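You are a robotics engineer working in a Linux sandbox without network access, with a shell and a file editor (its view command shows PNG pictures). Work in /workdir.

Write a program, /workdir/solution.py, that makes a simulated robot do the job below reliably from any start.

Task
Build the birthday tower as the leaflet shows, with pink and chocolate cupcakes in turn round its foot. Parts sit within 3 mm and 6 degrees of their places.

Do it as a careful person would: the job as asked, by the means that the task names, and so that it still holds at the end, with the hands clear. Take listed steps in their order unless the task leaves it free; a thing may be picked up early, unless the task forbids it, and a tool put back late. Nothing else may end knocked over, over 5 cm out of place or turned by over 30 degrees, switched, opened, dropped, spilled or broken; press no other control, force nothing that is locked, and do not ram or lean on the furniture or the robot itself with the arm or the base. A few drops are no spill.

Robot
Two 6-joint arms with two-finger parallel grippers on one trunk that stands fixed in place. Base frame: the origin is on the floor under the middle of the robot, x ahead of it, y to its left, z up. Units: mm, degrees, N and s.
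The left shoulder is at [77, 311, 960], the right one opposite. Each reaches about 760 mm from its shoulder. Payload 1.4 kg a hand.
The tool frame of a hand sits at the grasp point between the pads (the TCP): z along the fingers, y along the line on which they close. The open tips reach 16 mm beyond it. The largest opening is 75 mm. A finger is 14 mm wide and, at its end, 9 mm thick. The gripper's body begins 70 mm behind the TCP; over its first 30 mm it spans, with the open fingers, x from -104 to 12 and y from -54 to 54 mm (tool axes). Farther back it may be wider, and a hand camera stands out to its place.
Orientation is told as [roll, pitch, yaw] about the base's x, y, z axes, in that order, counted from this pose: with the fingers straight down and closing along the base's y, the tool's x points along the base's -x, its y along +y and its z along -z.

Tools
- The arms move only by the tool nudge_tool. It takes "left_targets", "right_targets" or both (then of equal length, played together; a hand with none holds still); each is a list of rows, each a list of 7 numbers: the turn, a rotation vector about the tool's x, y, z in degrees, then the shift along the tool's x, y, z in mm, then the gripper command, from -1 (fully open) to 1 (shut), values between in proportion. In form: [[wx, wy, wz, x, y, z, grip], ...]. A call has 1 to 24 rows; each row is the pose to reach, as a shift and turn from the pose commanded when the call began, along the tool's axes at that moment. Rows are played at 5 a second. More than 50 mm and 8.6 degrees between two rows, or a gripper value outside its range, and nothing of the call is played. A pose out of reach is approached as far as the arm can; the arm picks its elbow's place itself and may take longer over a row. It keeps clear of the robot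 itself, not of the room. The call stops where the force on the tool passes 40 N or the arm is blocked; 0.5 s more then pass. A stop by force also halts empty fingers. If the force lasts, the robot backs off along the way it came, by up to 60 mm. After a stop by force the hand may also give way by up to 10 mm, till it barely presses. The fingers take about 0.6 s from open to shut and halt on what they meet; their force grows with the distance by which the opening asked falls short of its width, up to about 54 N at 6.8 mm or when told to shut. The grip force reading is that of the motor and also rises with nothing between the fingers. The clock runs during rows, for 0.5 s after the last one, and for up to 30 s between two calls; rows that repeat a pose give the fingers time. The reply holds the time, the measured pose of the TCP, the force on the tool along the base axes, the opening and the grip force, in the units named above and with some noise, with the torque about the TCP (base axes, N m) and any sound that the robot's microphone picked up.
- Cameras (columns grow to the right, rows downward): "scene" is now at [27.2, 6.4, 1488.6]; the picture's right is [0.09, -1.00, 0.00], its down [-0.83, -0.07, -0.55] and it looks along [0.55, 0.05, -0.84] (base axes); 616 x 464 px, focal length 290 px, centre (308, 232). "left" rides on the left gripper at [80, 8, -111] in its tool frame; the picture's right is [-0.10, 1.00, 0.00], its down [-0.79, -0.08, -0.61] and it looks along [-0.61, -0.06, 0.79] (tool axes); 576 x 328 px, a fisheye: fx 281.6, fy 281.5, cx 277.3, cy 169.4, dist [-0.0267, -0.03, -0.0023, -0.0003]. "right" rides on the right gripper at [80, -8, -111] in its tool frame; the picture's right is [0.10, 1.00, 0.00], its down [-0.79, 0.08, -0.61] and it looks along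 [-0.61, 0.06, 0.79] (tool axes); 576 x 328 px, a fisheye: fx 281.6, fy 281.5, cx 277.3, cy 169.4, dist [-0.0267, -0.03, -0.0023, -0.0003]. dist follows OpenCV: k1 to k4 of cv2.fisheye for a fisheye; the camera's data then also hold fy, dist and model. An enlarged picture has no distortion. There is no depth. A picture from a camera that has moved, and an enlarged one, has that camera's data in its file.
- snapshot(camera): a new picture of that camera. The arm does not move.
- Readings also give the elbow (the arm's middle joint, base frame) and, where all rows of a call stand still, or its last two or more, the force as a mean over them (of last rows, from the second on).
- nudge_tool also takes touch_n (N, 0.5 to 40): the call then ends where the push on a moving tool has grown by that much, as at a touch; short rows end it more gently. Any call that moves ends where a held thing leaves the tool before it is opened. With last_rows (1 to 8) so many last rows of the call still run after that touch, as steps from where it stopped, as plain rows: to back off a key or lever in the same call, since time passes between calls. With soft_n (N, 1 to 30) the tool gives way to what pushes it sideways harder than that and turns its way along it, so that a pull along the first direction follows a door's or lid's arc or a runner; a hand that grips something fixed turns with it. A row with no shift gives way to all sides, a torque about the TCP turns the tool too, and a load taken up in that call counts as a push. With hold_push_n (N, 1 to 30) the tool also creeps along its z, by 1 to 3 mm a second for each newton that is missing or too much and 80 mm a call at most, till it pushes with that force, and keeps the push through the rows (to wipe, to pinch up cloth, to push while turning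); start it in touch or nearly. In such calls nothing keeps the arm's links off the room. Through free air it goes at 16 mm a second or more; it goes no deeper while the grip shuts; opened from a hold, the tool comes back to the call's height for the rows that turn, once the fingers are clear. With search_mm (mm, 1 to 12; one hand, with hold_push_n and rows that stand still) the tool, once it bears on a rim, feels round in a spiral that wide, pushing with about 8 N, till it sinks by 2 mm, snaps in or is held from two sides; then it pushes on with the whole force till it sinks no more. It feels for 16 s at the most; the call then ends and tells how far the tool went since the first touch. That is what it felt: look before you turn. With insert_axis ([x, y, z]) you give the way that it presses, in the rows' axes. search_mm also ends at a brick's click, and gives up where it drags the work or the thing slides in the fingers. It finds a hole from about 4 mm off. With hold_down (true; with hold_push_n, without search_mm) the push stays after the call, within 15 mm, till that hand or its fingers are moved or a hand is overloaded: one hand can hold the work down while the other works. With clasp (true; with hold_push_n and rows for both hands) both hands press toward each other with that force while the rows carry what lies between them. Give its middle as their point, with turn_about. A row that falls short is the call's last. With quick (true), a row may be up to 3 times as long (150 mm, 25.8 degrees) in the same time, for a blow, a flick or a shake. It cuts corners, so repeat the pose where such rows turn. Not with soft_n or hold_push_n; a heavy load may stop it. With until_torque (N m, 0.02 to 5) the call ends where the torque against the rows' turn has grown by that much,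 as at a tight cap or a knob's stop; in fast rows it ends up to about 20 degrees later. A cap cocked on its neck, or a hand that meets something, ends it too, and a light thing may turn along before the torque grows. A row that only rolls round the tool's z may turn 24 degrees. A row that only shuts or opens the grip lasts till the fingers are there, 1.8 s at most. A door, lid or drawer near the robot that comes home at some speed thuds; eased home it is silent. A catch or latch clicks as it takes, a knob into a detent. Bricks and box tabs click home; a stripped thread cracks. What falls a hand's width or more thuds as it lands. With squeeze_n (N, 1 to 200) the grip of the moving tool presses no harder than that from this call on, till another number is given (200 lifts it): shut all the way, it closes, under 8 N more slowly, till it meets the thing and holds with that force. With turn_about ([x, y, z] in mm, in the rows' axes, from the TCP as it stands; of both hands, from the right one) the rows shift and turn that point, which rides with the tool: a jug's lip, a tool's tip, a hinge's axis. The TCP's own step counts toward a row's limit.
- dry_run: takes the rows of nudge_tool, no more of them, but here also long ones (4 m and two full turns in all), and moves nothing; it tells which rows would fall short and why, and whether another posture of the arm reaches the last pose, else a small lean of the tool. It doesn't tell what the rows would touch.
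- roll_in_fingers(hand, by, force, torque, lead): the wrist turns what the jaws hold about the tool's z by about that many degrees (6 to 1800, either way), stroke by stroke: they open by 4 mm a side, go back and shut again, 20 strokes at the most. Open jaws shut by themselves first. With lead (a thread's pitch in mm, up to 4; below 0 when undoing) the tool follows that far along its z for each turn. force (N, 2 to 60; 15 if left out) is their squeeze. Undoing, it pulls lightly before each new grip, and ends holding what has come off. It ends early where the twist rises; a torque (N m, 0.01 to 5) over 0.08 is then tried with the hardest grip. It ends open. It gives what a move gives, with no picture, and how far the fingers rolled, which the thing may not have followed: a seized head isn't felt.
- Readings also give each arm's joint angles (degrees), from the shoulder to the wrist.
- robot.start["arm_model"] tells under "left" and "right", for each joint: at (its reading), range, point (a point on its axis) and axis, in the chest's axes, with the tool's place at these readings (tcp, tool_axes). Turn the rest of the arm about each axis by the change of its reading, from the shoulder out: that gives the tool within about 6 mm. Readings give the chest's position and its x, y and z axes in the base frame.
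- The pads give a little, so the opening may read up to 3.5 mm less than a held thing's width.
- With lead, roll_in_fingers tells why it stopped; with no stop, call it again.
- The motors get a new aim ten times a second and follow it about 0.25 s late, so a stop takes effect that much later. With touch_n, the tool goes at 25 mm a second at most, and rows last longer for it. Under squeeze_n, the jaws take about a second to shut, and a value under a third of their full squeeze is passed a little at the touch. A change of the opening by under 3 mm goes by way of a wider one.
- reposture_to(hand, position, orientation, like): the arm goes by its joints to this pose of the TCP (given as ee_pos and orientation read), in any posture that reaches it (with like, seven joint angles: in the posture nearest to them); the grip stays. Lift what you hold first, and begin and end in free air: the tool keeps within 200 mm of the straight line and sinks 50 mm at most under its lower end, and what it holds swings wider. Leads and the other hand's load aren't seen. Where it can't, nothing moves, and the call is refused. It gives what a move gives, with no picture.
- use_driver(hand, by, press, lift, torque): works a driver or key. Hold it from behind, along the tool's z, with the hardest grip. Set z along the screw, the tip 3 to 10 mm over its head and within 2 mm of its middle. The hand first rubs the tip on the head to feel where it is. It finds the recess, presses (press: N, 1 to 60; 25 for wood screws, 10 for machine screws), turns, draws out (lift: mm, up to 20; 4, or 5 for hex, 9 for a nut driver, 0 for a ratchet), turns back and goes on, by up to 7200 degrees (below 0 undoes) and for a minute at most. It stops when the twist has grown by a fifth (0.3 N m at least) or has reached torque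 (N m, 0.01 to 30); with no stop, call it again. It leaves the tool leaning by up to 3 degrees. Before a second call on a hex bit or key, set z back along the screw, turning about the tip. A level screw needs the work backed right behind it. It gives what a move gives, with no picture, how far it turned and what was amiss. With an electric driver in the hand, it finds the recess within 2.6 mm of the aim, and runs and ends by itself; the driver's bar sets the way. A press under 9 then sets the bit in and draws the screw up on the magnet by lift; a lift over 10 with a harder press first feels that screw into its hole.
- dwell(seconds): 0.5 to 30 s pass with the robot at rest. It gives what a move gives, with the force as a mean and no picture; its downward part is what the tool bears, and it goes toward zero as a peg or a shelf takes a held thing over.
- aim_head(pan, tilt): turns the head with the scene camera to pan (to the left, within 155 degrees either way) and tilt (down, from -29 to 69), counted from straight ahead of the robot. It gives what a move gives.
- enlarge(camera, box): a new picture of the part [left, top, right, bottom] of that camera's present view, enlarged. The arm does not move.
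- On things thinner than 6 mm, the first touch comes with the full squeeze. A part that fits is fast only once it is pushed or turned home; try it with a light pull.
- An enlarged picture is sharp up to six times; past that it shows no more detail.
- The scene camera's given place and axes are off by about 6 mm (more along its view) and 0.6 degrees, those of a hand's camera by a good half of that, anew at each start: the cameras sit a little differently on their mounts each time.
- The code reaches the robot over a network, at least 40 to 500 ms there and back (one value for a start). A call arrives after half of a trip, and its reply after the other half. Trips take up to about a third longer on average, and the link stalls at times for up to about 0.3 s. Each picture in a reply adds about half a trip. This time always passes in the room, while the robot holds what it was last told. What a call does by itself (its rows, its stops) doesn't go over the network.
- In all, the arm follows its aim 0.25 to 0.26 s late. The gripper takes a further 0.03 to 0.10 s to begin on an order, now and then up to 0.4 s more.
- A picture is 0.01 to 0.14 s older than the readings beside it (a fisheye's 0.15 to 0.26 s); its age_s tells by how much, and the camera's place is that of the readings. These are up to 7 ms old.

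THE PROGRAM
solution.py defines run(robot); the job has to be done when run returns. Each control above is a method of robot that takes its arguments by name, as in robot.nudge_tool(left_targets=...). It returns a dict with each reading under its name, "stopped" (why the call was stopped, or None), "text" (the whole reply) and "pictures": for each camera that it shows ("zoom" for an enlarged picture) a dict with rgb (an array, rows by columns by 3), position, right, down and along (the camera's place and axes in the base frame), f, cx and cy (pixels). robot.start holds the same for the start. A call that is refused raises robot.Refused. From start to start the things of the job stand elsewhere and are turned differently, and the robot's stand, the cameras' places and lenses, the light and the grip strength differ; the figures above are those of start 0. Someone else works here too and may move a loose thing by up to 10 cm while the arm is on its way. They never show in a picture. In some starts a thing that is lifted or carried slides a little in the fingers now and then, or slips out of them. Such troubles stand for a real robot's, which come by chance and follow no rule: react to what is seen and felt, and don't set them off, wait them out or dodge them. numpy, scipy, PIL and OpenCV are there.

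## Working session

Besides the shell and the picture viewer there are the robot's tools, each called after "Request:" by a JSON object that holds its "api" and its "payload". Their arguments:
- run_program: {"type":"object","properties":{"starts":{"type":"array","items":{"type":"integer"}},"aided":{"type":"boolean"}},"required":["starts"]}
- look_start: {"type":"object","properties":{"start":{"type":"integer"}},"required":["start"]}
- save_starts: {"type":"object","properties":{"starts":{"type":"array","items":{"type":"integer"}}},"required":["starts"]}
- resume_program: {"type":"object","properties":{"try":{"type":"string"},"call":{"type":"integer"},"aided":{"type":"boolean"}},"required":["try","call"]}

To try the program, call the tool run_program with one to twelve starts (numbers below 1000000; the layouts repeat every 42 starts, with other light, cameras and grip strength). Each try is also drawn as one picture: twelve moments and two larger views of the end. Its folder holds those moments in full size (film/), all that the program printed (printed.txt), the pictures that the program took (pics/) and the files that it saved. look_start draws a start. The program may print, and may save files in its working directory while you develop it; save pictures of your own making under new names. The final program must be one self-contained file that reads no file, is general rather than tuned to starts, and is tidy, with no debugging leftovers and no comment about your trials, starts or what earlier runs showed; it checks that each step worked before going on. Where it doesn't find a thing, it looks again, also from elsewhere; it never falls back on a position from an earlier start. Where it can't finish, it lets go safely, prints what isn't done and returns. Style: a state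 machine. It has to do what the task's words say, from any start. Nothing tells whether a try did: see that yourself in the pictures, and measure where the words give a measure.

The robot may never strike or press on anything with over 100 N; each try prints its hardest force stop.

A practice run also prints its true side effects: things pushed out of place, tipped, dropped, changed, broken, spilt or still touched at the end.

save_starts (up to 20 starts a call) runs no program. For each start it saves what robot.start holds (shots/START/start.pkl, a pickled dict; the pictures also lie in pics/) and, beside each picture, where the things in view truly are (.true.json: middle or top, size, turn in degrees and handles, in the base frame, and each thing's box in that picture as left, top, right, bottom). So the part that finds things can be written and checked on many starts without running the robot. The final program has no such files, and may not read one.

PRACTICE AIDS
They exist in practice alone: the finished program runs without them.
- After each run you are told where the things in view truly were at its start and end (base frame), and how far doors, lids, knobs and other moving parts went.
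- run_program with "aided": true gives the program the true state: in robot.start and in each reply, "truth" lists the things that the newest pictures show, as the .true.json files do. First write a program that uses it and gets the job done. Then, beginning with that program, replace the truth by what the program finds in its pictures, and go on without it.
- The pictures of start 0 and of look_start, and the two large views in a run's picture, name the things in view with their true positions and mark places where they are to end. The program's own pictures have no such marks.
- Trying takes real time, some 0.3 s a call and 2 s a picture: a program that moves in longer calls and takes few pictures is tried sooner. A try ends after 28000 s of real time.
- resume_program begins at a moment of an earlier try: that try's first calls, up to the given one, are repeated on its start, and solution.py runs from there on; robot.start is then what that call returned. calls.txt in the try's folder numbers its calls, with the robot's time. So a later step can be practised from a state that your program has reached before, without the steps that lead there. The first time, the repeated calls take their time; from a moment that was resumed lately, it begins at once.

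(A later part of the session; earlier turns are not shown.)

```bash
cd /workdir; cat src/f_space.py src/b_view.py
```

```text
# ---------------------------------------------------------------- room to move

# The hand as balls (x, y, z, radius) in the tool's frame; a finger's y is counted from its pad.
FINGER_BALLS = np.array([[x, r, z, r] for x, z, r in [
    (4.5, 13.5, 3), (-1, 13.5, 3), (4, 6, 3.7), (-6, 6, 3.5), (3, -2, 4.3), (-6, -2, 4.3), (-16, -2, 3.5),
    (1, -12, 6), (-12, -12, 6), (-25, -14, 5), (-1, -24, 8.5), (-18, -26, 8.5), (-36, -28, 7), (-5, -40, 12.5),
    (-30, -42, 12.5), (-55, -48, 12.5), (-5, -56, 12.5), (-30, -56, 12.5), (-78, -50, 12.5), (-26, -14, 3),
    (-36, -24, 3), (-46, -34, 4), (-57, -38, 4), (-68, -39, 4), (-79, -40, 4)]])
BODY_BALLS = np.array([[x, y, -74, 12] for x in (-92, -69, -46, -23, 0) for y in (-28, 0, 28)] + [
    [-44, 0, -104, 29], [-44, 0, -132, 29], [-44, 0, -166, 33], [-88, 0, -98, 18],
    [88, 0, -122, 23], [58, 0, -120, 12], [30, 0, -120, 12]], float)


def hand_balls(gaps):
    """The hand with its fingers at one opening or at several."""
    finger = np.concatenate([FINGER_BALLS + [0, gap / 2, 0, 0] for gap in np.atleast_1d(gaps)])
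    return np.r_[finger, finger * [1, -1, 1, 1], BODY_BALLS]


def block(centre, radius, bottom, top, half=(0, 0), yaw=0.0):
    """An upright obstacle: a rectangle of the given half sides, widened all round by `radius`."""
    return [*centre[:2], *radial(yaw)[:2], *half, radius, bottom, top]


ROBOT_BODY = [block([-40, 0], 0, 0, 858, (200, 700)), block([60, 300], 62, 0, 1040), block([60, -300], 62, 0, 1040)]
FAR = 45.0      # distances beyond this don't matter


def clearance(balls, blocks):
    """The least distance from each set of balls to any block."""
    X, Y, Z, size = balls.reshape(-1, 4).T.copy()
    least, bottoms = np.full(len(X), FAR), Z - size - FAR
    for x, y, c, s, length, width, radius, bottom, top in blocks:
        near = np.flatnonzero((bottoms < top) & (abs(Y - y) < size + (FAR + length + width + radius)))
        dx, dy, z = X[near] - x, Y[near] - y, Z[near]
        aside = np.hypot(np.maximum(abs(c * dx + s * dy) - length, 0),
                         np.maximum(abs(c * dy - s * dx) - width, 0)) - radius
        above = np.maximum(z - top, bottom - z)
        apart = np.hypot(np.maximum(aside, 0), np.maximum(above, 0)) + np.minimum(np.maximum(aside, above), 0)
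        least[near] = np.minimum(least[near], apart - size[near])
    return least.reshape(balls.shape[:-1]).min(-1)


def assess(arm, p, R, balls, blocks):
    """For arrays of tool poses: the millimetres to the nearest obstacle and the degrees to a limit."""
    joints, room = arm.solve(p, R)
    centres = np.concatenate([p[..., None, :] + balls[:, :3] @ R.swapaxes(-1, -2),
                              arm.kinematics.wrist_points(joints, p, R)], -2)
    radii = np.broadcast_to(np.r_[balls[:, 3], 38, 40][:, None], (*centres.shape[:-1], 1))
    balls = np.concatenate([centres, radii], -1)
    return np.minimum(clearance(balls, blocks), clearance(balls[..., :-2, :], ROBOT_BODY)), room


def merit(arm, stations, gaps, blocks):
    """How comfortable the worst pose in each row of stations is; below zero it won't do."""
    p, R = np.array([[s.p for s in row] for row in stations]), np.array([[s.R for s in row] for row in stations])
    worth = arm.solve(p, R)[1].min(1) - 3
    reached = worth > 0
    clear = assess(arm, p[reached], R[reached], hand_balls(gaps), blocks)[0].min(1)
    worth[reached] = np.minimum(worth[reached], clear - 2)
    return np.minimum(worth, 8)


def hiddenness(eyes, points, blocks):
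    """For each eye, the share of the points that something hides from it."""
    lines = points[:, None] + (eyes[:, None, None] - points[:, None]) * np.linspace(0.1, 0.8, 12)[:, None]
    return (clearance(np.concatenate([lines, np.full((*lines.shape[:-1], 1), 5.0)], -1), blocks) < 0).mean(1)


def forearm_gap(arm, tool, eye, point):
    """How near the forearm comes to a line of sight with the tool at this pose."""
    offsets = np.linspace(*arm.kinematics.chain(arm.kinematics.joints(tool))[1][2:4], 8) - eye
    return norm(np.cross(offsets, point - eye), axis=1).min() / norm(point - eye)


def hide_arm(view, arm):
    """Marks what an arm hides in a view from the head."""
    corners, points = np.array(list(product((-0.85, 0.85), repeat=3))), arm.kinematics.chain(arm.joints())[1]
    for link in (points[2:4], points[3:]):
        view.cover(np.concatenate([point + 45 * corners for point in link]))
    for *centre, radius in hand_balls(arm.gap):
        view.cover(arm.pose @ (centre + radius * corners))


def route(arm, goal, balls, blocks):
    """The shortest clear way to a pose, by way of up to two raised or drawn-in poses."""
    start = arm.pose
    ends = np.array([start.p, goal.p])
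    slack = assess(arm, ends, np.array([start.R, goal.R]), balls, blocks)[0] - 1.5
    least_room = min(3, arm.solve(start.p, start.R)[1] - 1)

    @cache
    def is_clear(first, second, margin):
        p, R = between(first, second, np.linspace(0, 1, int(norm(second.p - first.p) / 12) + 6))
        needed = np.minimum((slack + max(margin - 8, 0) / 48 * norm(p[:, None] - ends, axis=2)).min(1), margin)
        joints, room = arm.solve(p, R)
        return (room.min() > least_room and abs(np.diff(joints, axis=0)).max() < 45
                and (assess(arm, p, R, balls, blocks)[0] > needed).all())

    def vias(pose):
        inward = radial(bearing(arm.base - pose.p))
        return [pose + (UP * rise + inward * pull) for rise in (0, 30, 60, 100, 150, 200) for pull in (0, 50, 110)]

    def length(way):
        return sum(norm(b.p - a.p) for a, b in zip(way, way[1:]))

    ways = sorted(([start, a, b, goal] for a, b in product(vias(start), vias(goal))), key=length)
    for margin, way in product((20, 10, 4), ways):
        if all(is_clear(way[leg], way[leg + 1], margin) for leg in (0, 2, 1)):
            return way[1:]
    raise Setback(f'the {arm.name} arm finds no clear way')


# ---------------------------------------------------------------- what stands on the table

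@dataclass(eq=False)
class Part:
    kind: Kind
    pose: Pose              # in the base frame while it is loose, in the stand's once it is seated
    seat: int = None

    def balls(self, held):
        """Balls that fill it, in the frame of the tool that holds it."""
        balls = []
        for radius, bottom, top in self.kind.bodies:
            size = min(radius, max((top - bottom) / 2, 4))
            ring = (radius - size) * radial(np.arange(0, 360, 360 if radius == size else 20))
            for height in np.linspace(bottom + size, top - size, int((top - bottom) / size / 2) + 1):
                balls += [[*point, size] for point in held @ (ring + UP * height)]
        return np.array(balls)

    def blocks(self, pose):
        if pose.tilt > 15:
            return [block([x, y], size, z - size, z + size) for x, y, z, size in self.balls(pose)]
        return [block(pose @ (UP * (low + high) / 2), radius, pose.p[2] + low, pose.p[2] + high)
                for radius, low, high in self.kind.bodies]


class Layout:
    """The parts, the stand and the things round them, as last seen."""

    def __init__(self, gauge):
        self.gauge, self.parts, self.fixtures, self.front = gauge, [], {}, None

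    def loose(self, *kinds):
        return [part for part in self.parts if part.kind in kinds and part.seat is None]

    def seated(self, *kinds):
        return [part for part in self.parts if part.kind in kinds and part.seat is not None]

    def vacant(self, kind):
        return sorted(set(range(len(kind.seats))) - {part.seat for part in self.seated(kind)})

    def strays(self, *kinds):
        """The loose parts that are on the stand."""
        return [part for part in self.loose(*kinds) if norm((part.pose.p - self.gauge.stand().p)[:2]) < STAND_RADIUS]

    def pose(self, part):
        return part.pose if part.seat is None else self.gauge.stand() @ part.pose

    def seat(self, kind, index):
        support = self.pose(self.seated(CAKE)[0]) if kind is CANDLE else self.gauge.stand()
        return support @ Pose(kind.seats[index])

    def surroundings(self, *without):
        """All that is in the way apart from the stand and what is seated on it."""
        return [block(ORIGIN, 2000, 0, TABLE), *(entry for entries in self.fixtures.values() for entry in entries),
                *(entry for part in self.loose(*STEPS) if part not in without for entry in part.blocks(part.pose))]

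    def blocks(self, *without):
        stand = self.gauge.stand()
        return [*self.surroundings(*without), block(stand.p, STAND_RADIUS, TABLE, DECK),
                *(block(peg, 4.3, DECK, DECK + PEG_HEIGHT) for peg in stand @ PEGS[self.vacant(PILLAR)]),
                *(entry for part in self.seated(*STEPS) for entry in part.blocks(self.pose(part)))]

    def airspace(self):
        """The blocks to keep clear of on the way: a cupcake may have been moved to anywhere on its tray."""
        tray = [[*entry[:-1], PINK.rest + PINK.height] for entry in self.fixtures['tray']]
        return self.blocks() + tray * bool(self.loose(PINK, CHOCOLATE))

    def hide(self, view, parts):
        """Marks what these parts hide in a view."""
        for part in parts:
            view.cover(part.kind.hull(self.pose(part)))

    def among_seated(self, model, pose=Pose(), *without):
        """A model at this pose on the stand, less what the seated parts hide of it."""
        return shaded(model, [[x, y, radius, z + low, z + high] for part in self.seated(*STEPS) if part not in without
                              for x, y, z in [pose.inv() @ part.pose.p] for radius, low, high in part.kind.bodies])

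    def is_gone(self, view, part):
        """Whether a view shows the seat of a seated part, but not the part."""
        pose, bare = self.pose(part), sunk(part.kind.model) if part.kind.soft else part.kind.model
        model, eye = self.among_seated(bare, part.pose, part), pose.inv() @ view.pose.p
        whole, shown = (sum(len(edge[1]) for edge in edges(eye)) for edges in (bare, model))
        if shown < 0.5 * whole:
            return False
        sighting = Sighting(view, model, pose, [2.5, 2.5, 1, 1, 1, 3], (8, 6, 4, 3, 2))
        note('seated', part.kind.name, sighting.share, pose.step_to(sighting.pose))
        return sighting.share < 0.35

    def note_fixtures(self, view):
        """Places the rack, the tray and the riser under their parts, and marks what else is near."""
        pillars, candles, (cake,), cupcakes = (np.array([part.pose.p for part in self.loose(*kinds)])
                                               for kinds in ([PILLAR], [CANDLE], [CAKE], [PINK, CHOCOLATE]))
        rack = upright(*(pillars.mean(0) + candles.mean(0)) / 2, bearing(pillars.mean(0) - candles.mean(0)))
        tray = upright(*cupcakes.mean(0), bearing(np.linalg.svd(cupcakes - cupcakes.mean(0))[2][0]))
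        stand, light = self.gauge.stand(), view.tints['light']
        self.front = min(candles[:, 0].min(), cupcakes[:, 0].min()) - 25
        view.cover(rack @ np.array(list(product((-48, 48), (-103, 103), (-22, 0)))))
        view.cover(tray @ np.array(list(product((-180, 180), (-105, 105), [0]))))
        view.cover(stand @ (STAND_RADIUS * radial(np.arange(0, 360, 15))))
        view.cover(CAKE.hull(upright(*cake[:2], TABLE)))
        self.hide(view, self.parts)
        view.covered = cv2.dilate(view.covered, np.ones((27, 27)))
        # To the right of the cake stand other people's things: they are tinted or dark.
        cells = grid(360, 14) + [*cake[:2], TABLE + 5]
        cells = cells[(cells[:, 1] < cake[1] - 90) & (cells[:, 0] > self.front + 25)]
        pixels = view.project(cells)
        shade, tint = (sample(cv2.blur(image, (5, 5)), pixels) for image in (
            light, np.hypot(view.tints['blue'], 1.5 * view.tints['rosy'])))
        clutter = cells[view.shows(pixels) & ((tint > 0.11) | (shade < np.median(shade) - 0.8))]
        # Behind the stand, the first sharp edges are those of the leaflet's foot.
        lanes = np.array(list(product(range(-300, 301, 10), range(110, 400, 4))))[:, ::-1].reshape(61, -1, 2)
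        lanes = np.dstack([lanes + stand.p[:2], np.full(lanes.shape[:2], TABLE)])
        pixels = view.project(lanes)
        sharp = view.shows(pixels) & (sample(cv2.blur(abs(light - cv2.blur(light, (9, 9))), (7, 7)), pixels) > 0.03)
        depths = median_filter(np.where(sharp, lanes[..., 0], np.inf).min(1), 5)
        self.fixtures = {
            'rack': [block(rack.p, 0, TABLE, DECK, (45, 100), rack.yaw)]
                    + [block(peg, 4.5, DECK, DECK + PEG_HEIGHT) for peg in pillars],
            'tray': [block(tray.p, 0, TABLE, TABLE + 5, (162, 90), tray.yaw)],
            'riser': [block(cake, 36, TABLE, RISER), block(cake, 50, TABLE, TABLE + 4)],
            'leaflet': [block([x + 40, y], 0, TABLE, 1000, (40, 20))
                        for x, y in zip(depths[::3], lanes[::3, 0, 1]) if x < 900],
            'clutter': [block(cell, 10, TABLE, TABLE + 160) for cell in clutter]}

    def berth(self):
        """Where the stand is best within reach of both arms, on the table and clear of the rest."""
        here = self.gauge.stand().p * [1, 1, 0]
        places = here + grid(160, 10)
        places = places[places[:, 0] >= min(self.front + 110, here[0])]
        others = self.fixtures['rack'] + self.fixtures['tray'] + self.fixtures['riser'] + [
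            block(part.pose.p, part.kind.radius, 0, 0) for part in self.loose(*STEPS)]
        way = here + (places - here)[:, None] * np.linspace(0, 1, 6)[:, None]
        balls = np.concatenate([way, np.full((*way.shape[:2], 1), STAND_RADIUS)], -1)
        clear = clearance(balls[:, :, None], [[*entry[:7], -1, 1] for entry in others])
        cost = norm(places - [440, 0, 0], axis=1) + 4 * np.maximum(28 - clear[:, -1], 0)
        cost += 1000 * (clear.min(1) < min(clear[0, 0] - 2, 15))
        return places[cost.argmin()] + UP * DECK


# ---------------------------------------------------------------- pictures

def ramp(value, low, high):
    return np.clip((value - low) / (high - low), 0, 1)


def sample(image, pixels):
    flat = pixels.reshape(-1, 2).astype(np.float32)
    grid = np.resize(flat, (len(flat) // 1024 + 1, 1024, 2))
    values = cv2.remap(image, grid, None, cv2.INTER_LINEAR, borderMode=cv2.BORDER_REPLICATE)
    return values.ravel()[:len(flat)].reshape(pixels.shape[:-1])


def camera_pose(picture):
    axes = np.array([picture['right'], picture['down'], picture['along']]).T
    return Pose(picture['position'], Rotation.from_matrix(axes).as_matrix())


def colour_cast(picture):
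    """The mean tint of a wide picture, most of which shows grey furniture and floor."""
    pixels = cv2.blur(picture['rgb'].astype(np.float32), (5, 5))[::4, ::4].reshape(-1, 3)
    pixels = pixels[(pixels.min(1) > 50) & (pixels.max(1) < 240)]
    return np.median(pixels / pixels.mean(1, keepdims=True), 0)


def to_pixels(lens, points):
    flat = points[..., :2] / np.maximum(points[..., 2:], 1)
    if lens.get('model') == 'fisheye':
        reach = norm(flat, axis=-1, keepdims=True) + 1e-9
        angle = np.arctan(reach)
        flat = flat / reach * angle * np.polyval([*lens['dist'][::-1], 1], angle ** 2)
    return flat * lens['f'] + [lens['cx'] - 0.5, lens['cy'] - 0.5]


class View:
    """A picture from a known place, as maps of lightness, of tints and of the things' colours."""

    CONTRAST = {'light': 0.08, 'blue': 0.04, 'yellow': 0.05, 'rosy': 0.025}

    def __init__(self, picture, pose, cast):
        self.lens, self.pose = picture, pose
        image = cv2.GaussianBlur(picture['rgb'].astype(np.float32), (0, 0), 0.8) / cast
        r, g, b = cv2.split(image)
        mean, red = (r + g + b) / 3, (r - g) / (r + g + 20)
        blue, yellow = (b - r) / (b + r + 20), (g - b) / (g + b + 20)
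        rosy = (r + b - 2 * g) / (r + b + 2 * g + 40)
        self.tints = {'light': np.log(mean + 12), 'blue': blue, 'yellow': yellow, 'rosy': rosy}
        self.colours = {
            'any': np.ones_like(mean),
            'cool': ramp(blue, -0.03, 0.02),
            'blue': ramp(blue, 0.06, 0.14),
            'gold': ramp(yellow, 0.25, 0.38),
            'warm': ramp(-blue, 0.06, 0.12),
            'pink': ramp(rosy, 0.035, 0.07) * ramp(red, 0.05, 0.1) * ramp(yellow, 0.03, -0.01),
            'brown': ramp(red, 0.04, 0.09) * ramp(rosy, 0.0, 0.02) * ramp(yellow, -0.02, 0.02)
                     * ramp(yellow, 0.3, 0.2) * ramp(mean, 130, 95),
            'white': ramp(np.hypot(blue, rosy), 0.17, 0.1) * ramp(mean, 70, 110),
            'dark': ramp(mean, 130, 100) * ramp(abs(blue), 0.3, 0.2),
        }
        self.covered = np.zeros_like(mean)

    def project(self, points):
        return to_pixels(self.lens, (points - self.pose.p) @ self.pose.R)

    def cover(self, points):
        """Marks the hull of these points as hiding whatever lies behind it."""
        hull = cv2.convexHull(np.clip(self.project(points), -4000, 4000).astype(np.int32))
        cv2.fillConvexPoly(self.covered, hull, 1.0)

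    def shows(self, pixels):
        height, width = self.covered.shape
        inside = (pixels > 3).all(-1) & (pixels < [width - 4, height - 4]).all(-1)
        return inside & (sample(self.covered, pixels) < 0.5)

    def scale(self, point):
        """Pixels to a millimetre at this point."""
        return self.lens['f'] / max((point - self.pose.p) @ self.pose.R[:, 2], 60)


class Outline:
    """Points on a model's edges as one camera sees them.

    An edge's style is (tint, sign, colour, roughness): going inward the tint rises (+1), falls
    (-1) or does either (0), just inside lies that colour, and it strays by so many millimetres.
    """

    def __init__(self, view, model, pose):
        edges = model(pose.inv() @ view.pose.p)
        self.view = view
        self.points, along, inward = (np.concatenate([e[i] for e in edges]) for i in (1, 2, 3))
        self.styles = list(dict.fromkeys(e[0] for e in edges))
        self.style = np.repeat([self.styles.index(e[0]) for e in edges], [len(e[1]) for e in edges])
        self.stray = np.maximum(np.array([s[3] for s in self.styles])[self.style] * view.scale(pose.p), 0.7)
        self.pixels = view.project(pose @ self.points)
        self.along = view.project(pose @ (self.points + 0.1 * along)) - self.pixels
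        self.along /= norm(self.along, axis=1)[:, None] + 1e-9
        across = self.along[:, ::-1] * [-1, 1]
        inside = view.project(pose @ (self.points + 0.1 * inward)) - self.pixels
        self.normals = across * np.where((across * inside).sum(1) < 0, -1, 1)[:, None]

    def match(self, clouds, spread):
        """For each placement of its points, the share of the outline with an edge within `spread` px."""
        pixels = self.view.project(clouds)
        shown, met = self.view.shows(pixels), np.zeros(pixels.shape[:2])
        for index, (tint, sign, colour, _) in enumerate(self.styles):
            chosen = self.style == index
            offset = self.normals[chosen] * (spread + self.stray[chosen, None])
            inside, outside = pixels[:, chosen] + offset, pixels[:, chosen] - offset
            rise = (sample(self.view.tints[tint], inside) - sample(self.view.tints[tint], outside)) / View.CONTRAST[tint]
            met[:, chosen] = ramp(sign * rise if sign else abs(rise), 0.4, 1.5) * sample(self.view.colours[colour], inside)
        return (met * shown).sum(1) / np.maximum(shown.sum(1), 0.3 * len(self.points))

    def trace(self, reach):
        """The pixel of the best edge within `reach` px of each point, and its weight."""
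        steps = np.arange(-reach - 3, reach + 4.0)
        lines = self.pixels[:, None] + self.normals[:, None] * steps[:, None]
        rise, gate = np.zeros((2, len(lines), len(steps) - 2))
        for index, (tint, sign, colour, _) in enumerate(self.styles):
            chosen = self.style == index
            profile = sum(sample(self.view.tints[tint], lines[chosen] + side * self.along[chosen, None])
                          for side in (-1.2, 0, 1.2)) / (3 * View.CONTRAST[tint])
            slope = profile[:, 2:] - profile[:, :-2]
            rise[chosen] = sign * slope if sign else abs(slope)
            gate[chosen] = sample(self.view.colours[colour], lines[chosen, 2:] + 1.5 * self.normals[chosen, None])
        peaks = (rise[:, 1:-1] >= rise[:, 2:]) & (rise[:, 1:-1] > rise[:, :-2]) & (gate[:, 1:-1] > 0.3)
        score = peaks * np.sqrt(np.maximum(rise[:, 1:-1], 0)) * np.exp(-(steps[2:-2] / reach) ** 2 / 2)
        row, best = np.arange(len(lines)), score.argmax(1)
        before, top, after = (rise[row, best + k] for k in range(3))
        offset = steps[best + 2] + np.clip((before - after) / 2 / np.minimum(before - 2 * top + after, -1e-9), -0.5, 0.5)
        weight = np.minimum(top, 1) * (top > 0.3) * (score[row, best] > 0) * self.view.shows(self.pixels)
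        return self.pixels + self.normals * offset[:, None], weight


class Sighting:
    """A model's pose fitted to a view, held near `prior` by the spreads in `slack`.

    `share` tells how much of the visible outline lies on edges, `information` how firmly the
    picture alone fixes the pose.
    """

    def __init__(self, view, model, pose, slack, reaches=(8, 5, 3, 2), prior=None):
        prior = prior or pose
        stiffness = np.diag(np.asarray(slack, float) ** -2) if np.ndim(slack) == 1 else np.linalg.inv(slack)
        for reach in reaches:
            outline = Outline(view, model, pose)
            found, strength = outline.trace(max(reach, int(2 * outline.stray.max())))
            for narrowing in 0.7 ** np.arange(4):
                points = pose @ outline.points
                pixels = view.project(points)
                miss = ((found - pixels) * outline.normals).sum(1)
                slope = np.stack([((view.project(points + d) - pixels) * outline.normals).sum(1)
                                  for d in np.eye(3) * 0.01], 1) / 0.01
                slope = np.c_[slope, np.radians(np.cross(points - pose.p, slope))]
                width = np.maximum(outline.stray, 0.45 * reach * narrowing)
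                weight = strength * (0.7 / outline.stray) / (1 + (miss / width) ** 2) ** 2
                self.information = slope.T @ (slope * weight[:, None])
                pull = slope.T @ (weight * miss) + stiffness @ pose.step_to(prior)
                pose = pose.moved(np.linalg.solve(self.information + stiffness, pull))
        self.pose, self.outline, self.miss = pose, outline, miss
        self.met = (abs(miss) < 1.9 * outline.stray) & (strength > 0)
        self.share = self.met.sum() / max(view.shows(outline.pixels).sum(), 0.2 * len(miss))


def grid(reach, step):
    """Level shifts that fill a disc."""
    ticks = np.arange(-(reach // step), reach // step + 1) * step
    shifts = np.stack([*np.meshgrid(ticks, ticks), np.zeros((len(ticks),) * 2)], -1).reshape(-1, 3)
    return shifts[norm(shifts, axis=1) <= reach]


def sweep(view, model, guess, reach, step, turns=(0,), count=3, plane=np.eye(3)):
    """The poses near a guess, shifted by up to `reach` and turned in a plane, at which the outline matches best."""
    shifts, ranked = grid(reach, step) @ plane.T, []
    for turn in turns:
        pose = guess.moved(np.r_[0, 0, 0, plane[:, 2] * turn])
        outline = Outline(view, model, pose)
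        scores = outline.match(pose @ outline.points + shifts[:, None], 0.5 * step * view.scale(guess.p) + 0.8)
        for _ in range(count):
            best = scores.argmax()
            ranked.append((scores[best], pose + shifts[best]))
            scores[norm(shifts - shifts[best], axis=1) < 2.5 * step] = 0
    return [pose for _, pose in sorted(ranked, key=lambda entry: -entry[0])[:count]]
```

```bash
cd /workdir; cat src/d_robot.py src/c_models.py
```

```text
# ---------------------------------------------------------------- cameras and arms

class Setback(Exception):
    """A step didn't work as planned; it may be tried again."""


class Gauge:
    """A Kalman filter over the errors of the joints, shoulders and camera mounts, and the stand's place."""

    JOINTS = {'left': slice(0, 6), 'right': slice(18, 24)}
    SHOULDERS = {'left': slice(6, 12), 'right': slice(24, 30)}
    MOUNTS = {'left': slice(12, 18), 'right': slice(30, 36), 'scene': slice(36, 42)}
    STAND = slice(42, 45)
    JOINT_SCATTER = 0.08

    def __init__(self):
        arm = [1.5, 1.5, 1.5, 3, 3, 3] + [5, 4, 3, 0.4, 0.7, 0.01] + [2.2, 2.2, 6, 0.3, 0.3, 0.3]
        self.spread = np.diag(np.square(arm + arm + [5, 5, 9, 0.6, 0.6, 0.6] + [100, 100, 45]))
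        self.state = np.zeros(len(self.spread))

    def stand(self, state=None):
        x, y, yaw = (self.state if state is None else state)[self.STAND]
        return upright(x, y, DECK, yaw)

    def shift_stand(self, pose, doubt):
        self.state[self.STAND] = [*pose.p[:2], pose.yaw]
        self.spread[self.STAND, self.STAND] += np.eye(3) * doubt ** 2

    def learn(self, misfit, information, joints=None):
        """Takes in one sighting; misfit(state) is the step from the expected pose to the seen one."""
        state = self.state
        for _ in range(3):
            miss = misfit(state)
            slope = np.array([miss - misfit(state + d) for d in np.eye(len(state)) * 1e-3]).T / 1e-3
            noise = np.linalg.inv(information + np.eye(6) * 1e-4) + np.diag([0.2] * 3 + [0.05] * 3) ** 2
            if joints:
                noise += slope[:, joints] @ slope[:, joints].T * self.JOINT_SCATTER ** 2
            gain = self.spread @ slope.T @ np.linalg.inv(slope @ self.spread @ slope.T + noise)
            state = self.state + gain @ (miss + slope @ (state - self.state))
        self.state, self.spread = state, self.spread - gain @ slope @ self.spread
        if joints:
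            self.spread[joints, joints] += np.eye(6) * 0.02 ** 2


class Camera:
    NARROWEST = 110     # pixels that an enlarged picture spans at the least

    def __init__(self, robot, gauge, name, picture):
        self.robot, self.gauge, self.name = robot, gauge, name
        self.lens, self.cast = picture, colour_cast(picture)
        self.mount = camera_pose(picture)

    def eye(self, state=None):
        errors = (self.gauge.state if state is None else state)[Gauge.MOUNTS[self.name]]
        return self.mount @ Pose().moved(errors)

    def look(self, centres, radius):
        """An enlarged view of the balls of this radius round the given points."""
        points = np.reshape(centres, (-1, 1, 3)) + radius * np.r_[np.eye(3), -np.eye(3)]
        pixels = to_pixels(self.lens, self.eye().inv() @ points.reshape(-1, 3))
        frame = np.array(self.lens['rgb'].shape[1::-1])
        low, high = np.clip([pixels.min(0), pixels.max(0)], 0, frame)
        size = np.minimum(np.clip((high - low).max(), self.NARROWEST, 420), frame)
        corner = np.clip((low + high - size) / 2, 0, frame - size)
        reply = self.robot.enlarge(camera=self.name, box=[int(v) for v in (*corner, *(corner + size))])
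        return View(reply['pictures']['zoom'], self.eye(), self.cast)

    def panorama(self):
        """The whole table in one sharp view, stitched from enlargements of evened brightness."""
        tile = np.array(self.lens['rgb'].shape[1::-1]) // 4
        corner = (to_pixels(self.lens, self.eye().inv() @ [480, -30, TABLE + 30]) - tile * [1.5, 1]).astype(int)
        boxes = [np.r_[corner + tile * [i, j], corner + tile * [i + 1, j + 1]] for j in range(2) for i in range(3)]
        pictures = [self.robot.enlarge(camera=self.name, box=box.tolist())['pictures']['zoom'] for box in boxes]
        tiles = [picture['rgb'] + 1.0 for picture in pictures]
        for k in (0, 2, 3, 4, 5):
            seam = tiles[k - 3][-1] / tiles[k][0] if k > 2 else tiles[1][:, -(k > 0)] / tiles[k][:, -(k == 0)]
            tiles[k] *= np.median(seam)
        rgb = np.vstack([np.hstack(tiles[:3]), np.hstack(tiles[3:])])
        return View({**pictures[0], 'rgb': rgb}, self.eye(), self.cast)

    def learn_stand(self, sighting):
        seen = sighting.outline.view.pose.inv() @ sighting.pose
        self.gauge.learn(lambda state: self.gauge.stand(state).step_to(self.eye(state) @ seen),
                         sighting.information, Gauge.JOINTS.get(self.name))


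class Arm(Camera):
    """An arm with its camera. Poses are true ones: joint errors and friction are made up for."""

    FRICTION = np.array([0.24, 0.72, 0.62, 0.5, 0.45, 0.33])    # degrees that a moving joint trails
    BACKLASH = np.array([0.13, 0.05, 0.05, 0.07, 0.03, 0.07])
    GIVE = np.degrees(1e-3 / np.array([80.0, 80, 80, 10, 10, 10]))    # degrees per N mm
    OPENING = 75.0
    NARROWEST = 300

    def __init__(self, robot, gauge, name):
        super().__init__(robot, gauge, name, robot.start['pictures'][name])
        self.kinematics = Kinematics(robot.start['arm_model'][name], np.array(robot.start['chest position']))
        self.base = self.kinematics.base
        self.motors, self.play, self.sag, self.friction = None, np.zeros(6), np.zeros(6), self.FRICTION
        self.grip, self.load, self.calibrated = -1.0, None, False
        self.shunned = []       # poses at which something went wrong
        self.read(robot.start)
        self.command = self.reading
        self.mount = self.reading.inv() @ self.mount

    def read(self, reply):
        turn = Rotation.from_euler('xyz', reply[self.name + '_orientation'], degrees=True).as_matrix()
        self.reading = Pose(reply[self.name + '_ee_pos'], turn @ FINGERS_DOWN)
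        self.gap = reply[self.name + '_finger_gap']
        motors = self.kinematics.joints(self.reading)
        if self.motors is not None:
            self.play = np.clip(self.play + motors - self.motors, -self.BACKLASH, self.BACKLASH)
        self.motors = motors

    def joints(self, state=None):
        return self.motors - self.play + (self.gauge.state if state is None else state)[Gauge.JOINTS[self.name]]

    def shoulder(self, state=None):
        """The slight displacement of the whole arm."""
        errors = (self.gauge.state if state is None else state)[Gauge.SHOULDERS[self.name]]
        return Pose(self.base).moved(errors) @ Pose(-self.base)

    def solve(self, p, R):
        back = self.shoulder().inv()
        return self.kinematics.solve(back @ p, back.R @ R)

    @property
    def pose(self):
        return self.shoulder() @ self.kinematics.tool(self.joints())

    def eye(self, state=None):
        return self.shoulder(state) @ self.kinematics.tool(self.joints(state)) @ super().eye(state)

    def look(self, centres, radius):
        view = super().look(centres, radius)
        for side in (-1, 1):
            view.cover(self.pose @ ((FINGER_HULL + [0, self.gap / 2, 0]) * [1, side, 1]))
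        return view

    def learn_fingers(self):
        """Finds where the camera sits from the open fingertips; False if they don't stand out."""
        model, tool = fingers_model(self.gap), self.pose
        view = super().look(tool @ [[0, -40, 10], [0, 40, 10]], 18)
        outline = Outline(view, model, tool)
        shifts = (grid(9, 1) + UP * np.arange(-18, 19, 3)[:, None, None]).reshape(-1, 3) @ view.pose.R.T
        guess = tool + shifts[outline.match(tool @ outline.points + shifts[:, None], 3).argmax()]
        sighting = Sighting(view, model, guess, [5, 5, 9, 0.3, 0.3, 0.3], (6, 4, 3), tool)
        if sighting.share < 0.6:
            return False
        seen = view.pose.inv() @ sighting.pose
        self.gauge.learn(lambda state: tool.step_to(tool @ Camera.eye(self, state) @ seen), sighting.information)
        return True

    def droop(self, joints):
        """How far the joints must be led to bear the carried load, which is (weight, place in the tool)."""
        if self.load is None:
            return np.zeros(6)
        tool, points, axes = self.kinematics.chain(joints)
        return self.GIVE * (np.cross(axes, tool @ self.load[1] - points) @ UP) * self.load[0]

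    def send(self, aims):
        """Plays a list of commanded joint angles, in rows short enough for the robot."""
        poses, last = [], self.command
        for aim in aims:
            step = last.step_to(self.kinematics.tool(aim))
            count = int(max(norm(step[:3]) / 48, norm(step[3:]) / 8.3)) + 1
            poses += [last.moved(step * (k + 1) / count) for k in range(count)]
            last = poses[-1]
        for first in range(0, len(poses), 24):
            batch = poses[first:first + 24]
            moves = [self.command.inv() @ pose for pose in batch]
            rows = [[*map(float, rotvec(m.R)), *map(float, m.p), float(self.grip)] for m in moves]
            self.command = batch[-1]
            trouble = self.play_rows(rows)
            if trouble:
                raise Setback(f'the {self.name} arm was held up: {trouble}')

    def play_rows(self, rows, **options):
        """Returns what kept the arm from following the rows, if anything did."""
        reply = self.robot.nudge_tool(**{self.name + '_targets': rows}, **options)
        self.read(reply)
        miss = self.kinematics.tool(self.motors + self.droop(self.motors)).step_to(self.command)
        trouble = reply['stopped'] or (norm(miss[:3]) > 45 or norm(miss[3:]) > 12) and 'out of reach'
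        if trouble:
            note('trouble', trouble, miss, len(rows), self.motors)
            self.command, self.sag = self.reading, np.zeros(6)
        return trouble

    def follow(self, path, free=True):
        """Runs through true joint angles, leading each joint by its friction the way it moves."""
        start = self.joints()
        anchor, way, aims = start.copy(), np.zeros(6), []
        short = np.abs(np.subtract(path, start)).max(0) < 1.5
        self.friction = np.where(short, self.friction, (2 * self.friction + self.FRICTION) / 3)
        for index, joints in enumerate(path):
            ahead = path[min(index + 1, len(path) - 1)]
            moving = abs(ahead - anchor) > 0.06
            way[moving], anchor[moving] = np.sign(ahead - anchor)[moving], ahead[moving]
            lead = self.sag + self.droop(joints)
            if not index:
                aims.append(self.motors + lead + 0.8 * self.friction * way)
            travel = joints - start - self.play + (self.BACKLASH + self.friction) * way
            aims.append(self.motors + lead + travel * abs(way))
        self.send(aims)
        if free:
            lag = abs(way) * (aims[-1] - self.motors - lead - self.friction * way)
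            self.sag += np.where(short, 0.3, 0.5) * lag
            self.friction = np.clip(self.friction + 0.3 * short * lag * way, 0.3 * self.FRICTION, 1.5 * self.FRICTION)

    def move(self, *goals, speed=180.0, free=True):
        """Goes through these poses in straight, eased moves."""
        path, start = [], self.pose
        for goal in goals:
            step = start.step_to(goal)
            seconds = max(norm(step[:3]) / speed, norm(step[3:]) / 28)
            if seconds > 0.004 or goal is goals[-1]:
                ticks = np.linspace(0, 1, int(5 * seconds) + 3)[1:]
                joints, room = self.solve(*between(start, goal, ticks ** 2 * (3 - 2 * ticks)))
                if room.min() < -8:
                    raise Setback(f'the {self.name} arm cannot reach there')
                path, start = path + list(joints), goal
        self.follow(path, free)

    def settle(self, goal, point=ORIGIN, tolerance=0.8):
        """Brings a point of the tool to its goal, moving the few joints that do it most surely."""
        goal, weights = self.shoulder().inv() @ goal, np.array([1, 1, 0.6, 0.7, 0.7, 0.4])
        for patience in 1.12 ** np.arange(10):
            joints = self.joints()
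            tool, points, axes = self.kinematics.chain(joints)
            miss = weights * np.r_[goal @ point - tool @ point, tool.step_to(goal)[3:]]
            if norm(miss[:3]) < tolerance * patience and norm(miss[3:]) < patience:
                return
            slope = weights[:, None] * np.c_[np.radians(np.cross(axes, tool @ point - points)), axes].T
            scatter = np.full(6, 0.1)
            scatter[2] = 0.12 / np.sin(np.radians(np.clip(joints[2] - Kinematics.STRAIGHT, 15, 90))) ** 2
            options = []
            for subset in range(1, 64):
                used = slope * (subset >> np.arange(6) & 1)
                turn = np.linalg.lstsq(used, miss, rcond=None)[0]
                cost = ((miss - used @ turn) ** 2).sum() + ((scatter * used) ** 2).sum() + 0.05 * turn @ turn
                options.append((cost, turn))
            turn = min(options, key=lambda option: option[0])[1]
            count = int(abs(turn).max() / 0.5) + 2
            self.follow(joints + turn * np.arange(1, count + 1)[:, None] / count)
        raise Setback(f'the {self.name} hand does not come to rest in its place')

    def set_gap(self, gap, squeeze=200):
        self.grip = 1 - 2 * gap / self.OPENING
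        self.play_rows([[0] * 6 + [self.grip]] * 2, squeeze_n=squeeze)

    def relax(self):
        """Stops pushing on whatever the hand bears against."""
        self.send([self.motors + self.sag + self.droop(self.joints())])

    def rehome(self, pose):
        """Goes to a pose in free air by an absolute command, from which later rows are counted."""
        joints = self.kinematics.joints(pose)
        angles = Rotation.from_matrix(pose.R @ FINGERS_DOWN).as_euler('xyz', degrees=True)
        self.read(self.robot.reposture_to(hand=self.name, position=pose.p.tolist(), orientation=angles.tolist(),
                                          like=np.insert(joints, 2, 0).tolist()))
        self.command, self.sag = pose, np.zeros(6)


# ---------------------------------------------------------------- the things

TABLE = 740.0
DECK = 762.0            # top of the stand, and of the rack
STAND_RADIUS = 127.2
RINGS = 98.0 * radial(np.arange(8) * 45)        # odd ones are in line with the pegs
PEGS = 45.25 * radial(45 + np.arange(4) * 90)
PEG_HEIGHT = 16.0
PILLAR_HEIGHT = 95.0
PLATE_RADIUS, PLATE_THICKNESS = 74.9, 4.3
CAKE_WEIGHT = 3.5
RISER = 785.0           # where the cake's plate rests at first
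ROSETTES = 28.2 * radial(45 + np.arange(4) * 90)
ROSETTE_HEIGHT = 67.0
ORIGIN = np.zeros(3)


def arc(style, centre, radius, height, angles):
    """A level circle's edge at the given bearings; inward is toward its middle."""
    out = radial(angles).reshape(-1, 3)
    return style, centre + out * radius + UP * height, np.cross(UP, out), -out


def flanks(style, eye, centre, lower, upper, count):
    """Both side edges of a cone that runs between two (radius, height) pairs."""
    (r0, z0), (r1, z1) = lower, upper
    sight = eye - centre
    facing = (r0 + (r1 - r0) * (sight[2] - z0) / (z1 - z0)) / max(norm(sight[:2]), 1)
    out = radial(bearing(sight) + np.degrees(np.arccos(np.clip(facing, -1, 1))) * np.repeat([-1, 1], count))
    share = np.tile((np.arange(count) + 0.5) / count, 2)[:, None]
    along = out * (r1 - r0) + UP * (z1 - z0)
    return style, centre + out * r0 + UP * z0 + along * share, along / norm(along[0]), -out


def facing(eye, half, count):
    """Bearings on the side of a circle that is turned to the eye."""
    return bearing(eye) + np.linspace(-half, half, count)


def band(style, eye, radius, height, inward, count, half=55):
    """The near side of a level circle, as an edge whose inward is up (+1) or down (-1)."""
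    _, points, along, _ = arc(style, ORIGIN, radius, height, facing(eye, half, count))
    return style, points, along, np.tile(UP * inward, (count, 1))


def silhouette(style, eye, profile, angles):
    """The outline of a rounded solid given by (radius, height) circles; angle 0 is its top."""
    radii, heights = np.array(profile, float).T
    side, a = np.cross(UP, radial(bearing(eye))), np.radians(angles)[:, None]
    points = UP * heights.mean() + 0 * a
    for _ in range(2):
        sight = (eye - points) / norm(eye - points, axis=1)[:, None]
        top = np.cross(sight, side)
        out = top * np.cos(a) + np.cross(top, sight) * np.sin(a)
        best = (norm(out[:, :2], axis=1)[:, None] * radii + out[:, 2:] * heights).argmax(1)
        points = radial(bearing(out)) * radii[best, None] + UP * heights[best, None]
    return style, points, np.cross(out, sight), -out


def stand_model(eye):
    lit = 'light', 1, 'cool', 0
    angles = np.arange(0, 360, 3.0)
    toward = radial(angles) @ eye
    edges = [arc(('blue', 1, 'blue', 0), ORIGIN, STAND_RADIUS, -0.3, angles[toward < 118]),
             arc(('blue', 1, 'blue', 0), ORIGIN, STAND_RADIUS, -2.3, angles[toward > 132])]
    angles = np.arange(0, 360, 10.0)
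    for ring in RINGS:
        toward = radial(angles) @ (eye - ring)
        edges += [arc(lit, ring, 24.0, 5.2, angles[toward - 23 > 0.3 * eye[2]]),
                  arc(lit, ring, 19.3, 0.0, angles[18 - toward > 0.3 * eye[2]])]
    for peg in PEGS:
        edges += [flanks(('light', -1, 'cool', 0), eye, peg, (4.3, 1), (4.3, 11.5), 7),
                  arc(lit, peg, 2.35, PEG_HEIGHT, bearing(eye - peg) + np.linspace(-80, 80, 7))]
    return edges


def pillar_model(eye):
    side = 'yellow', 1, 'any', 0.4
    edges = [flanks(side, eye, ORIGIN, (9, 14), (9, 82), 14),
             flanks(side, eye, ORIGIN, (10.4, 0.5), (10.4, 6), 2),
             flanks(side, eye, ORIGIN, (10.4, 89), (10.4, 94), 2)]
    for height, outward in ((0, -1), (PILLAR_HEIGHT, 1)):
        if (eye[2] - height) * outward > 0.15 * norm(eye):
            edges += [arc(('light', 0, 'any', 0.2), ORIGIN, 10.45, height, facing(eye, 165, 18)),
                      arc(('light', -1, 'any', 0.2), ORIGIN, 6.0, height, facing(eye, 120, 9))]
        else:
            edges.append(band(('yellow', 1, 'warm', 0.25), eye, 10.45, height, -outward, 12))
    return edges


def candle_model(eye):
    stripe, holder = ('blue', 1, 'blue', 0.15), ('yellow', -1, 'white', 0.25)
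    heights = 9.0 + 7.0 * np.arange(8) + 0.34 * (-1) ** np.arange(8)
    edges = [flanks(('blue', 1, 'cool', 0.2), eye, ORIGIN, (3.7, low), (3.7, low + 5.5), 3) for low in heights[::2]]
    edges += [band(stripe, eye, 3.7, heights[k], (-1) ** k, 5) for k in range(7)]
    return edges + [flanks(holder, eye, ORIGIN, (7.1, 2), (7.1, 8), 3), band(('light', 0, 'any', 0.25), eye, 7.05, 0, 1, 5)]


def wrapper(style, eye, count):
    return [flanks(style, eye, ORIGIN, (17.9, 1), (22.8, 21.5), count), band(style, eye, 17.3, 0, 1, 2 * count)]


def pink_model(eye):
    return wrapper(('blue', 0, 'any', 0.6), eye, 4) + [
        band(('blue', -1, 'warm', 0.35), eye, 22.9, 23.1, 1, 26, 95),
        silhouette(('rosy', 1, 'pink', 1.3), eye, [(18.4, 33.3), (17, 40.8), (9.8, 48.7)], np.arange(0, 360, 13.0))]


def chocolate_model(eye):
    return wrapper(('light', -1, 'dark', 0.45), eye, 6) + [
        band(('light', 1, 'dark', 0.5), eye, 22.8, 24.0, 1, 8),
        silhouette(('light', -1, 'dark', 1.0), eye, [(22.9, 23.5), (20.8, 28.7), (16.5, 41), (8.2, 49.6)],
                   np.arange(-100, 101, 8.0))]


def cake_model(eye):
    rim, half = ('light', 0, 'any', 0.2), np.degrees(np.arccos(PLATE_RADIUS / norm(eye[:2]).clip(80)))
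    far = bearing(eye) + np.linspace(half, 360 - half, 50)
    edges = [band(rim, eye, PLATE_RADIUS, 0, 1, 50, half),
             flanks(('yellow', 1, 'any', 0.3), eye, ORIGIN, (49.6, 20), (49.6, 40), 8)]
    if eye[2] < 0:
        edges += [flanks(('light', -1, 'any', 0.3), eye, peg, (4.3, -1), (4.3, -6), 4) for peg in PEGS]
        edges += [arc(rim, ORIGIN, PLATE_RADIUS, 0, far)]
    else:
        edges += shaded(lambda _: [arc(rim, ORIGIN, PLATE_RADIUS, PLATE_THICKNESS, far)], [0, 0, 56, 5, 62])(eye)
        edges += [band(('rosy', 1, 'pink', 0.8), eye, 53.9, 7.4, 1, 16, 0.9 * half)]
    if eye[2] < 90:
        return edges + [band(rim, eye, PLATE_RADIUS, PLATE_THICKNESS, -1, 50, half),
                        flanks(('light', -1, 'dark', 0.4), eye, ORIGIN, (50.5, 53), (50.2, 58), 4)]
    edges += [silhouette(('light', -1, 'dark', 0.4), eye, [(50.2, 59.5), (48, 62.7)], np.arange(-85, 86, 6.0))]
    for rosette in ROSETTES:
        edges += [arc(('rosy', 1, 'pink', 0.6), rosette, 10.5, 64.4, np.arange(0, 360, 24)),
                  arc(('light', -1, 'any', 0.3), rosette, 3.85, ROSETTE_HEIGHT, np.arange(0, 360, 30))]
    return edges


def gripped(model, held, squash=1):
    """A part's model in the frame of the tool that holds it, narrowed by the squeeze of the fingers."""
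    scale = np.array([1, squash, 1])
    return lambda eye: [(style, (held @ points) * scale, along @ held.R.T, inward @ held.R.T)
                        for style, points, along, inward in model(held.inv() @ (eye / scale))]


def shaded(model, cylinders):
    """A model without the points that upright cylinders (x, y, radius, bottom, top) hide."""
    cylinders = np.reshape(cylinders, (-1, 5))

    def in_sight(eye, points):
        way, offset = (eye - points)[:, None], points[:, None, :2] - cylinders[:, :2]
        ends = np.sort(np.clip((cylinders[:, 3:] - points[:, None, 2:]) / way[..., 2:], 0, 1))
        nearest = -(offset * way[..., :2]).sum(-1) / (way[..., :2] ** 2).sum(-1)
        offset += np.clip(nearest, ends[..., 0], ends[..., 1])[..., None] * way[..., :2]
        return ((norm(offset, axis=-1) > cylinders[:, 2] + 1) | (ends[..., 0] == ends[..., 1])).all(1)

    return lambda eye: [(style, *(array[seen] for array in edge))
                        for style, *edge in model(eye) for seen in [in_sight(eye, edge[0])]]


def sunk(model):
    """A model without the edge of its foot, which a ring hides."""
    return lambda eye: [edge for edge in model(eye) if edge[1][:, 2].max() > 0]


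def fingers_model(gap):
    """The outline of both fingertips in the tool's frame, as the hand's camera sees it."""
    def model(_):
        edges, share = [], np.linspace(0.1, 0.9, 8)[:, None]
        for side in (-1, 1):
            corners = FINGERTIP * [1, side, 1] + [0, side * gap / 2, 0]
            for start, end in zip(corners, corners[1:]):
                points = start + share * (end - start)
                along = np.tile((end - start) / norm(end - start), (len(share), 1))
                edges.append((('light', -1, 'dark', 0), points, along, corners.mean(0) - points))
        return edges
    return model


FINGERTIP = np.array([[-11.0, -0.4, 3.7], [-2.0, -0.2, 14.7], [5.0, 0.3, 16.7], [5.0, 3.7, 16.7], [5.0, 6.5, 0.7]])
FINGER_HULL = np.array([[7, -1, 18], [7, 6, 18], [-7, -1, 18], [7, 35, -48], [-95, -1, -48], [7, -1, -70]])


@dataclass(eq=False)
class Kind:
    """A sort of part, round about its z axis, with its origin where it bears on its seat."""
    name: str
    hand: str
    model: object
    bodies: list            # (radius, bottom, top) of the cylinders that enclose it
    colour: str
    marks: np.ndarray       # points that show its colour
    rest: float             # the height at which it stands at first
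    seats: np.ndarray       # its places on the stand, or on the cake
    plunge: float           # how far it sinks into a seat
    waist: float            # the height at which it is gripped
    width: float
    squeeze: float
    pitch: float = 0.0      # the lean of the hand that suits it best
    soft: bool = False

    def grips(self, gap):
        return -(13 if self.soft else 3.5) < gap - self.width < 3

    @property
    def gaps(self):
        """The opening of the fingers when they hold it, and when they are clear of it."""
        return self.width - 7 * self.soft, self.width + 13

    @property
    def radius(self):
        return max(body[0] for body in self.bodies)

    @property
    def height(self):
        return self.bodies[-1][2]

    @property
    def middle(self):
        return UP * self.height / 2

    @property
    def lift(self):
        """How far it is raised from its place before it is carried off."""
        return self.height + 8 if self.soft else self.plunge + 12

    def hull(self, pose):
        return pose @ np.concatenate([radius * radial(np.arange(0, 360, 30)) + UP * height
                                      for radius, *ends in self.bodies for height in ends])


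ICING = np.r_[9 * radial(np.arange(0, 360, 60)) + UP * 39, [UP * 45]]
PILLAR = Kind('pillar', 'right', pillar_model, [(10.5, 0, PILLAR_HEIGHT)], 'gold', np.outer(np.arange(6, 70, 9), UP),
              rest=DECK, seats=PEGS, plunge=PEG_HEIGHT, waist=66, width=18, squeeze=30, pitch=30)
PINK = Kind('pink cupcake', 'left', pink_model, [(19, 0, 9), (23, 9, 31), (18, 31, 43), (11, 43, 51)], 'pink', ICING,
            rest=TABLE + 4, seats=RINGS[::2], plunge=5.2, waist=22, width=45.3, squeeze=4, pitch=25, soft=True)
CHOCOLATE = replace(PINK, name='chocolate cupcake', model=chocolate_model, colour='brown',
                    marks=np.r_[ICING, ICING - UP * 15], seats=RINGS[1::2])
CAKE = Kind('cake', 'right', cake_model, [(50, -9, 0), (PLATE_RADIUS, 0, 4), (57, 4, 11), (53, 11, 62), (39, 62, 67)],
            'brown', 45 * radial(np.arange(0, 360, 30)) + UP * 60,
            rest=RISER, seats=UP[None] * PILLAR_HEIGHT, plunge=9, waist=2, width=PLATE_THICKNESS, squeeze=200)
CANDLE = Kind('candle', 'right', candle_model, [(2, -17, 0), (7, 0, 9), (4, 9, 66)], 'blue', np.outer(np.arange(6, 56, 3.6), UP),
              rest=DECK, seats=ROSETTES + UP * ROSETTE_HEIGHT, plunge=17, waist=40, width=8, squeeze=20, pitch=32)
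STEPS = [PILLAR, PINK, CHOCOLATE, CAKE, CANDLE]
```

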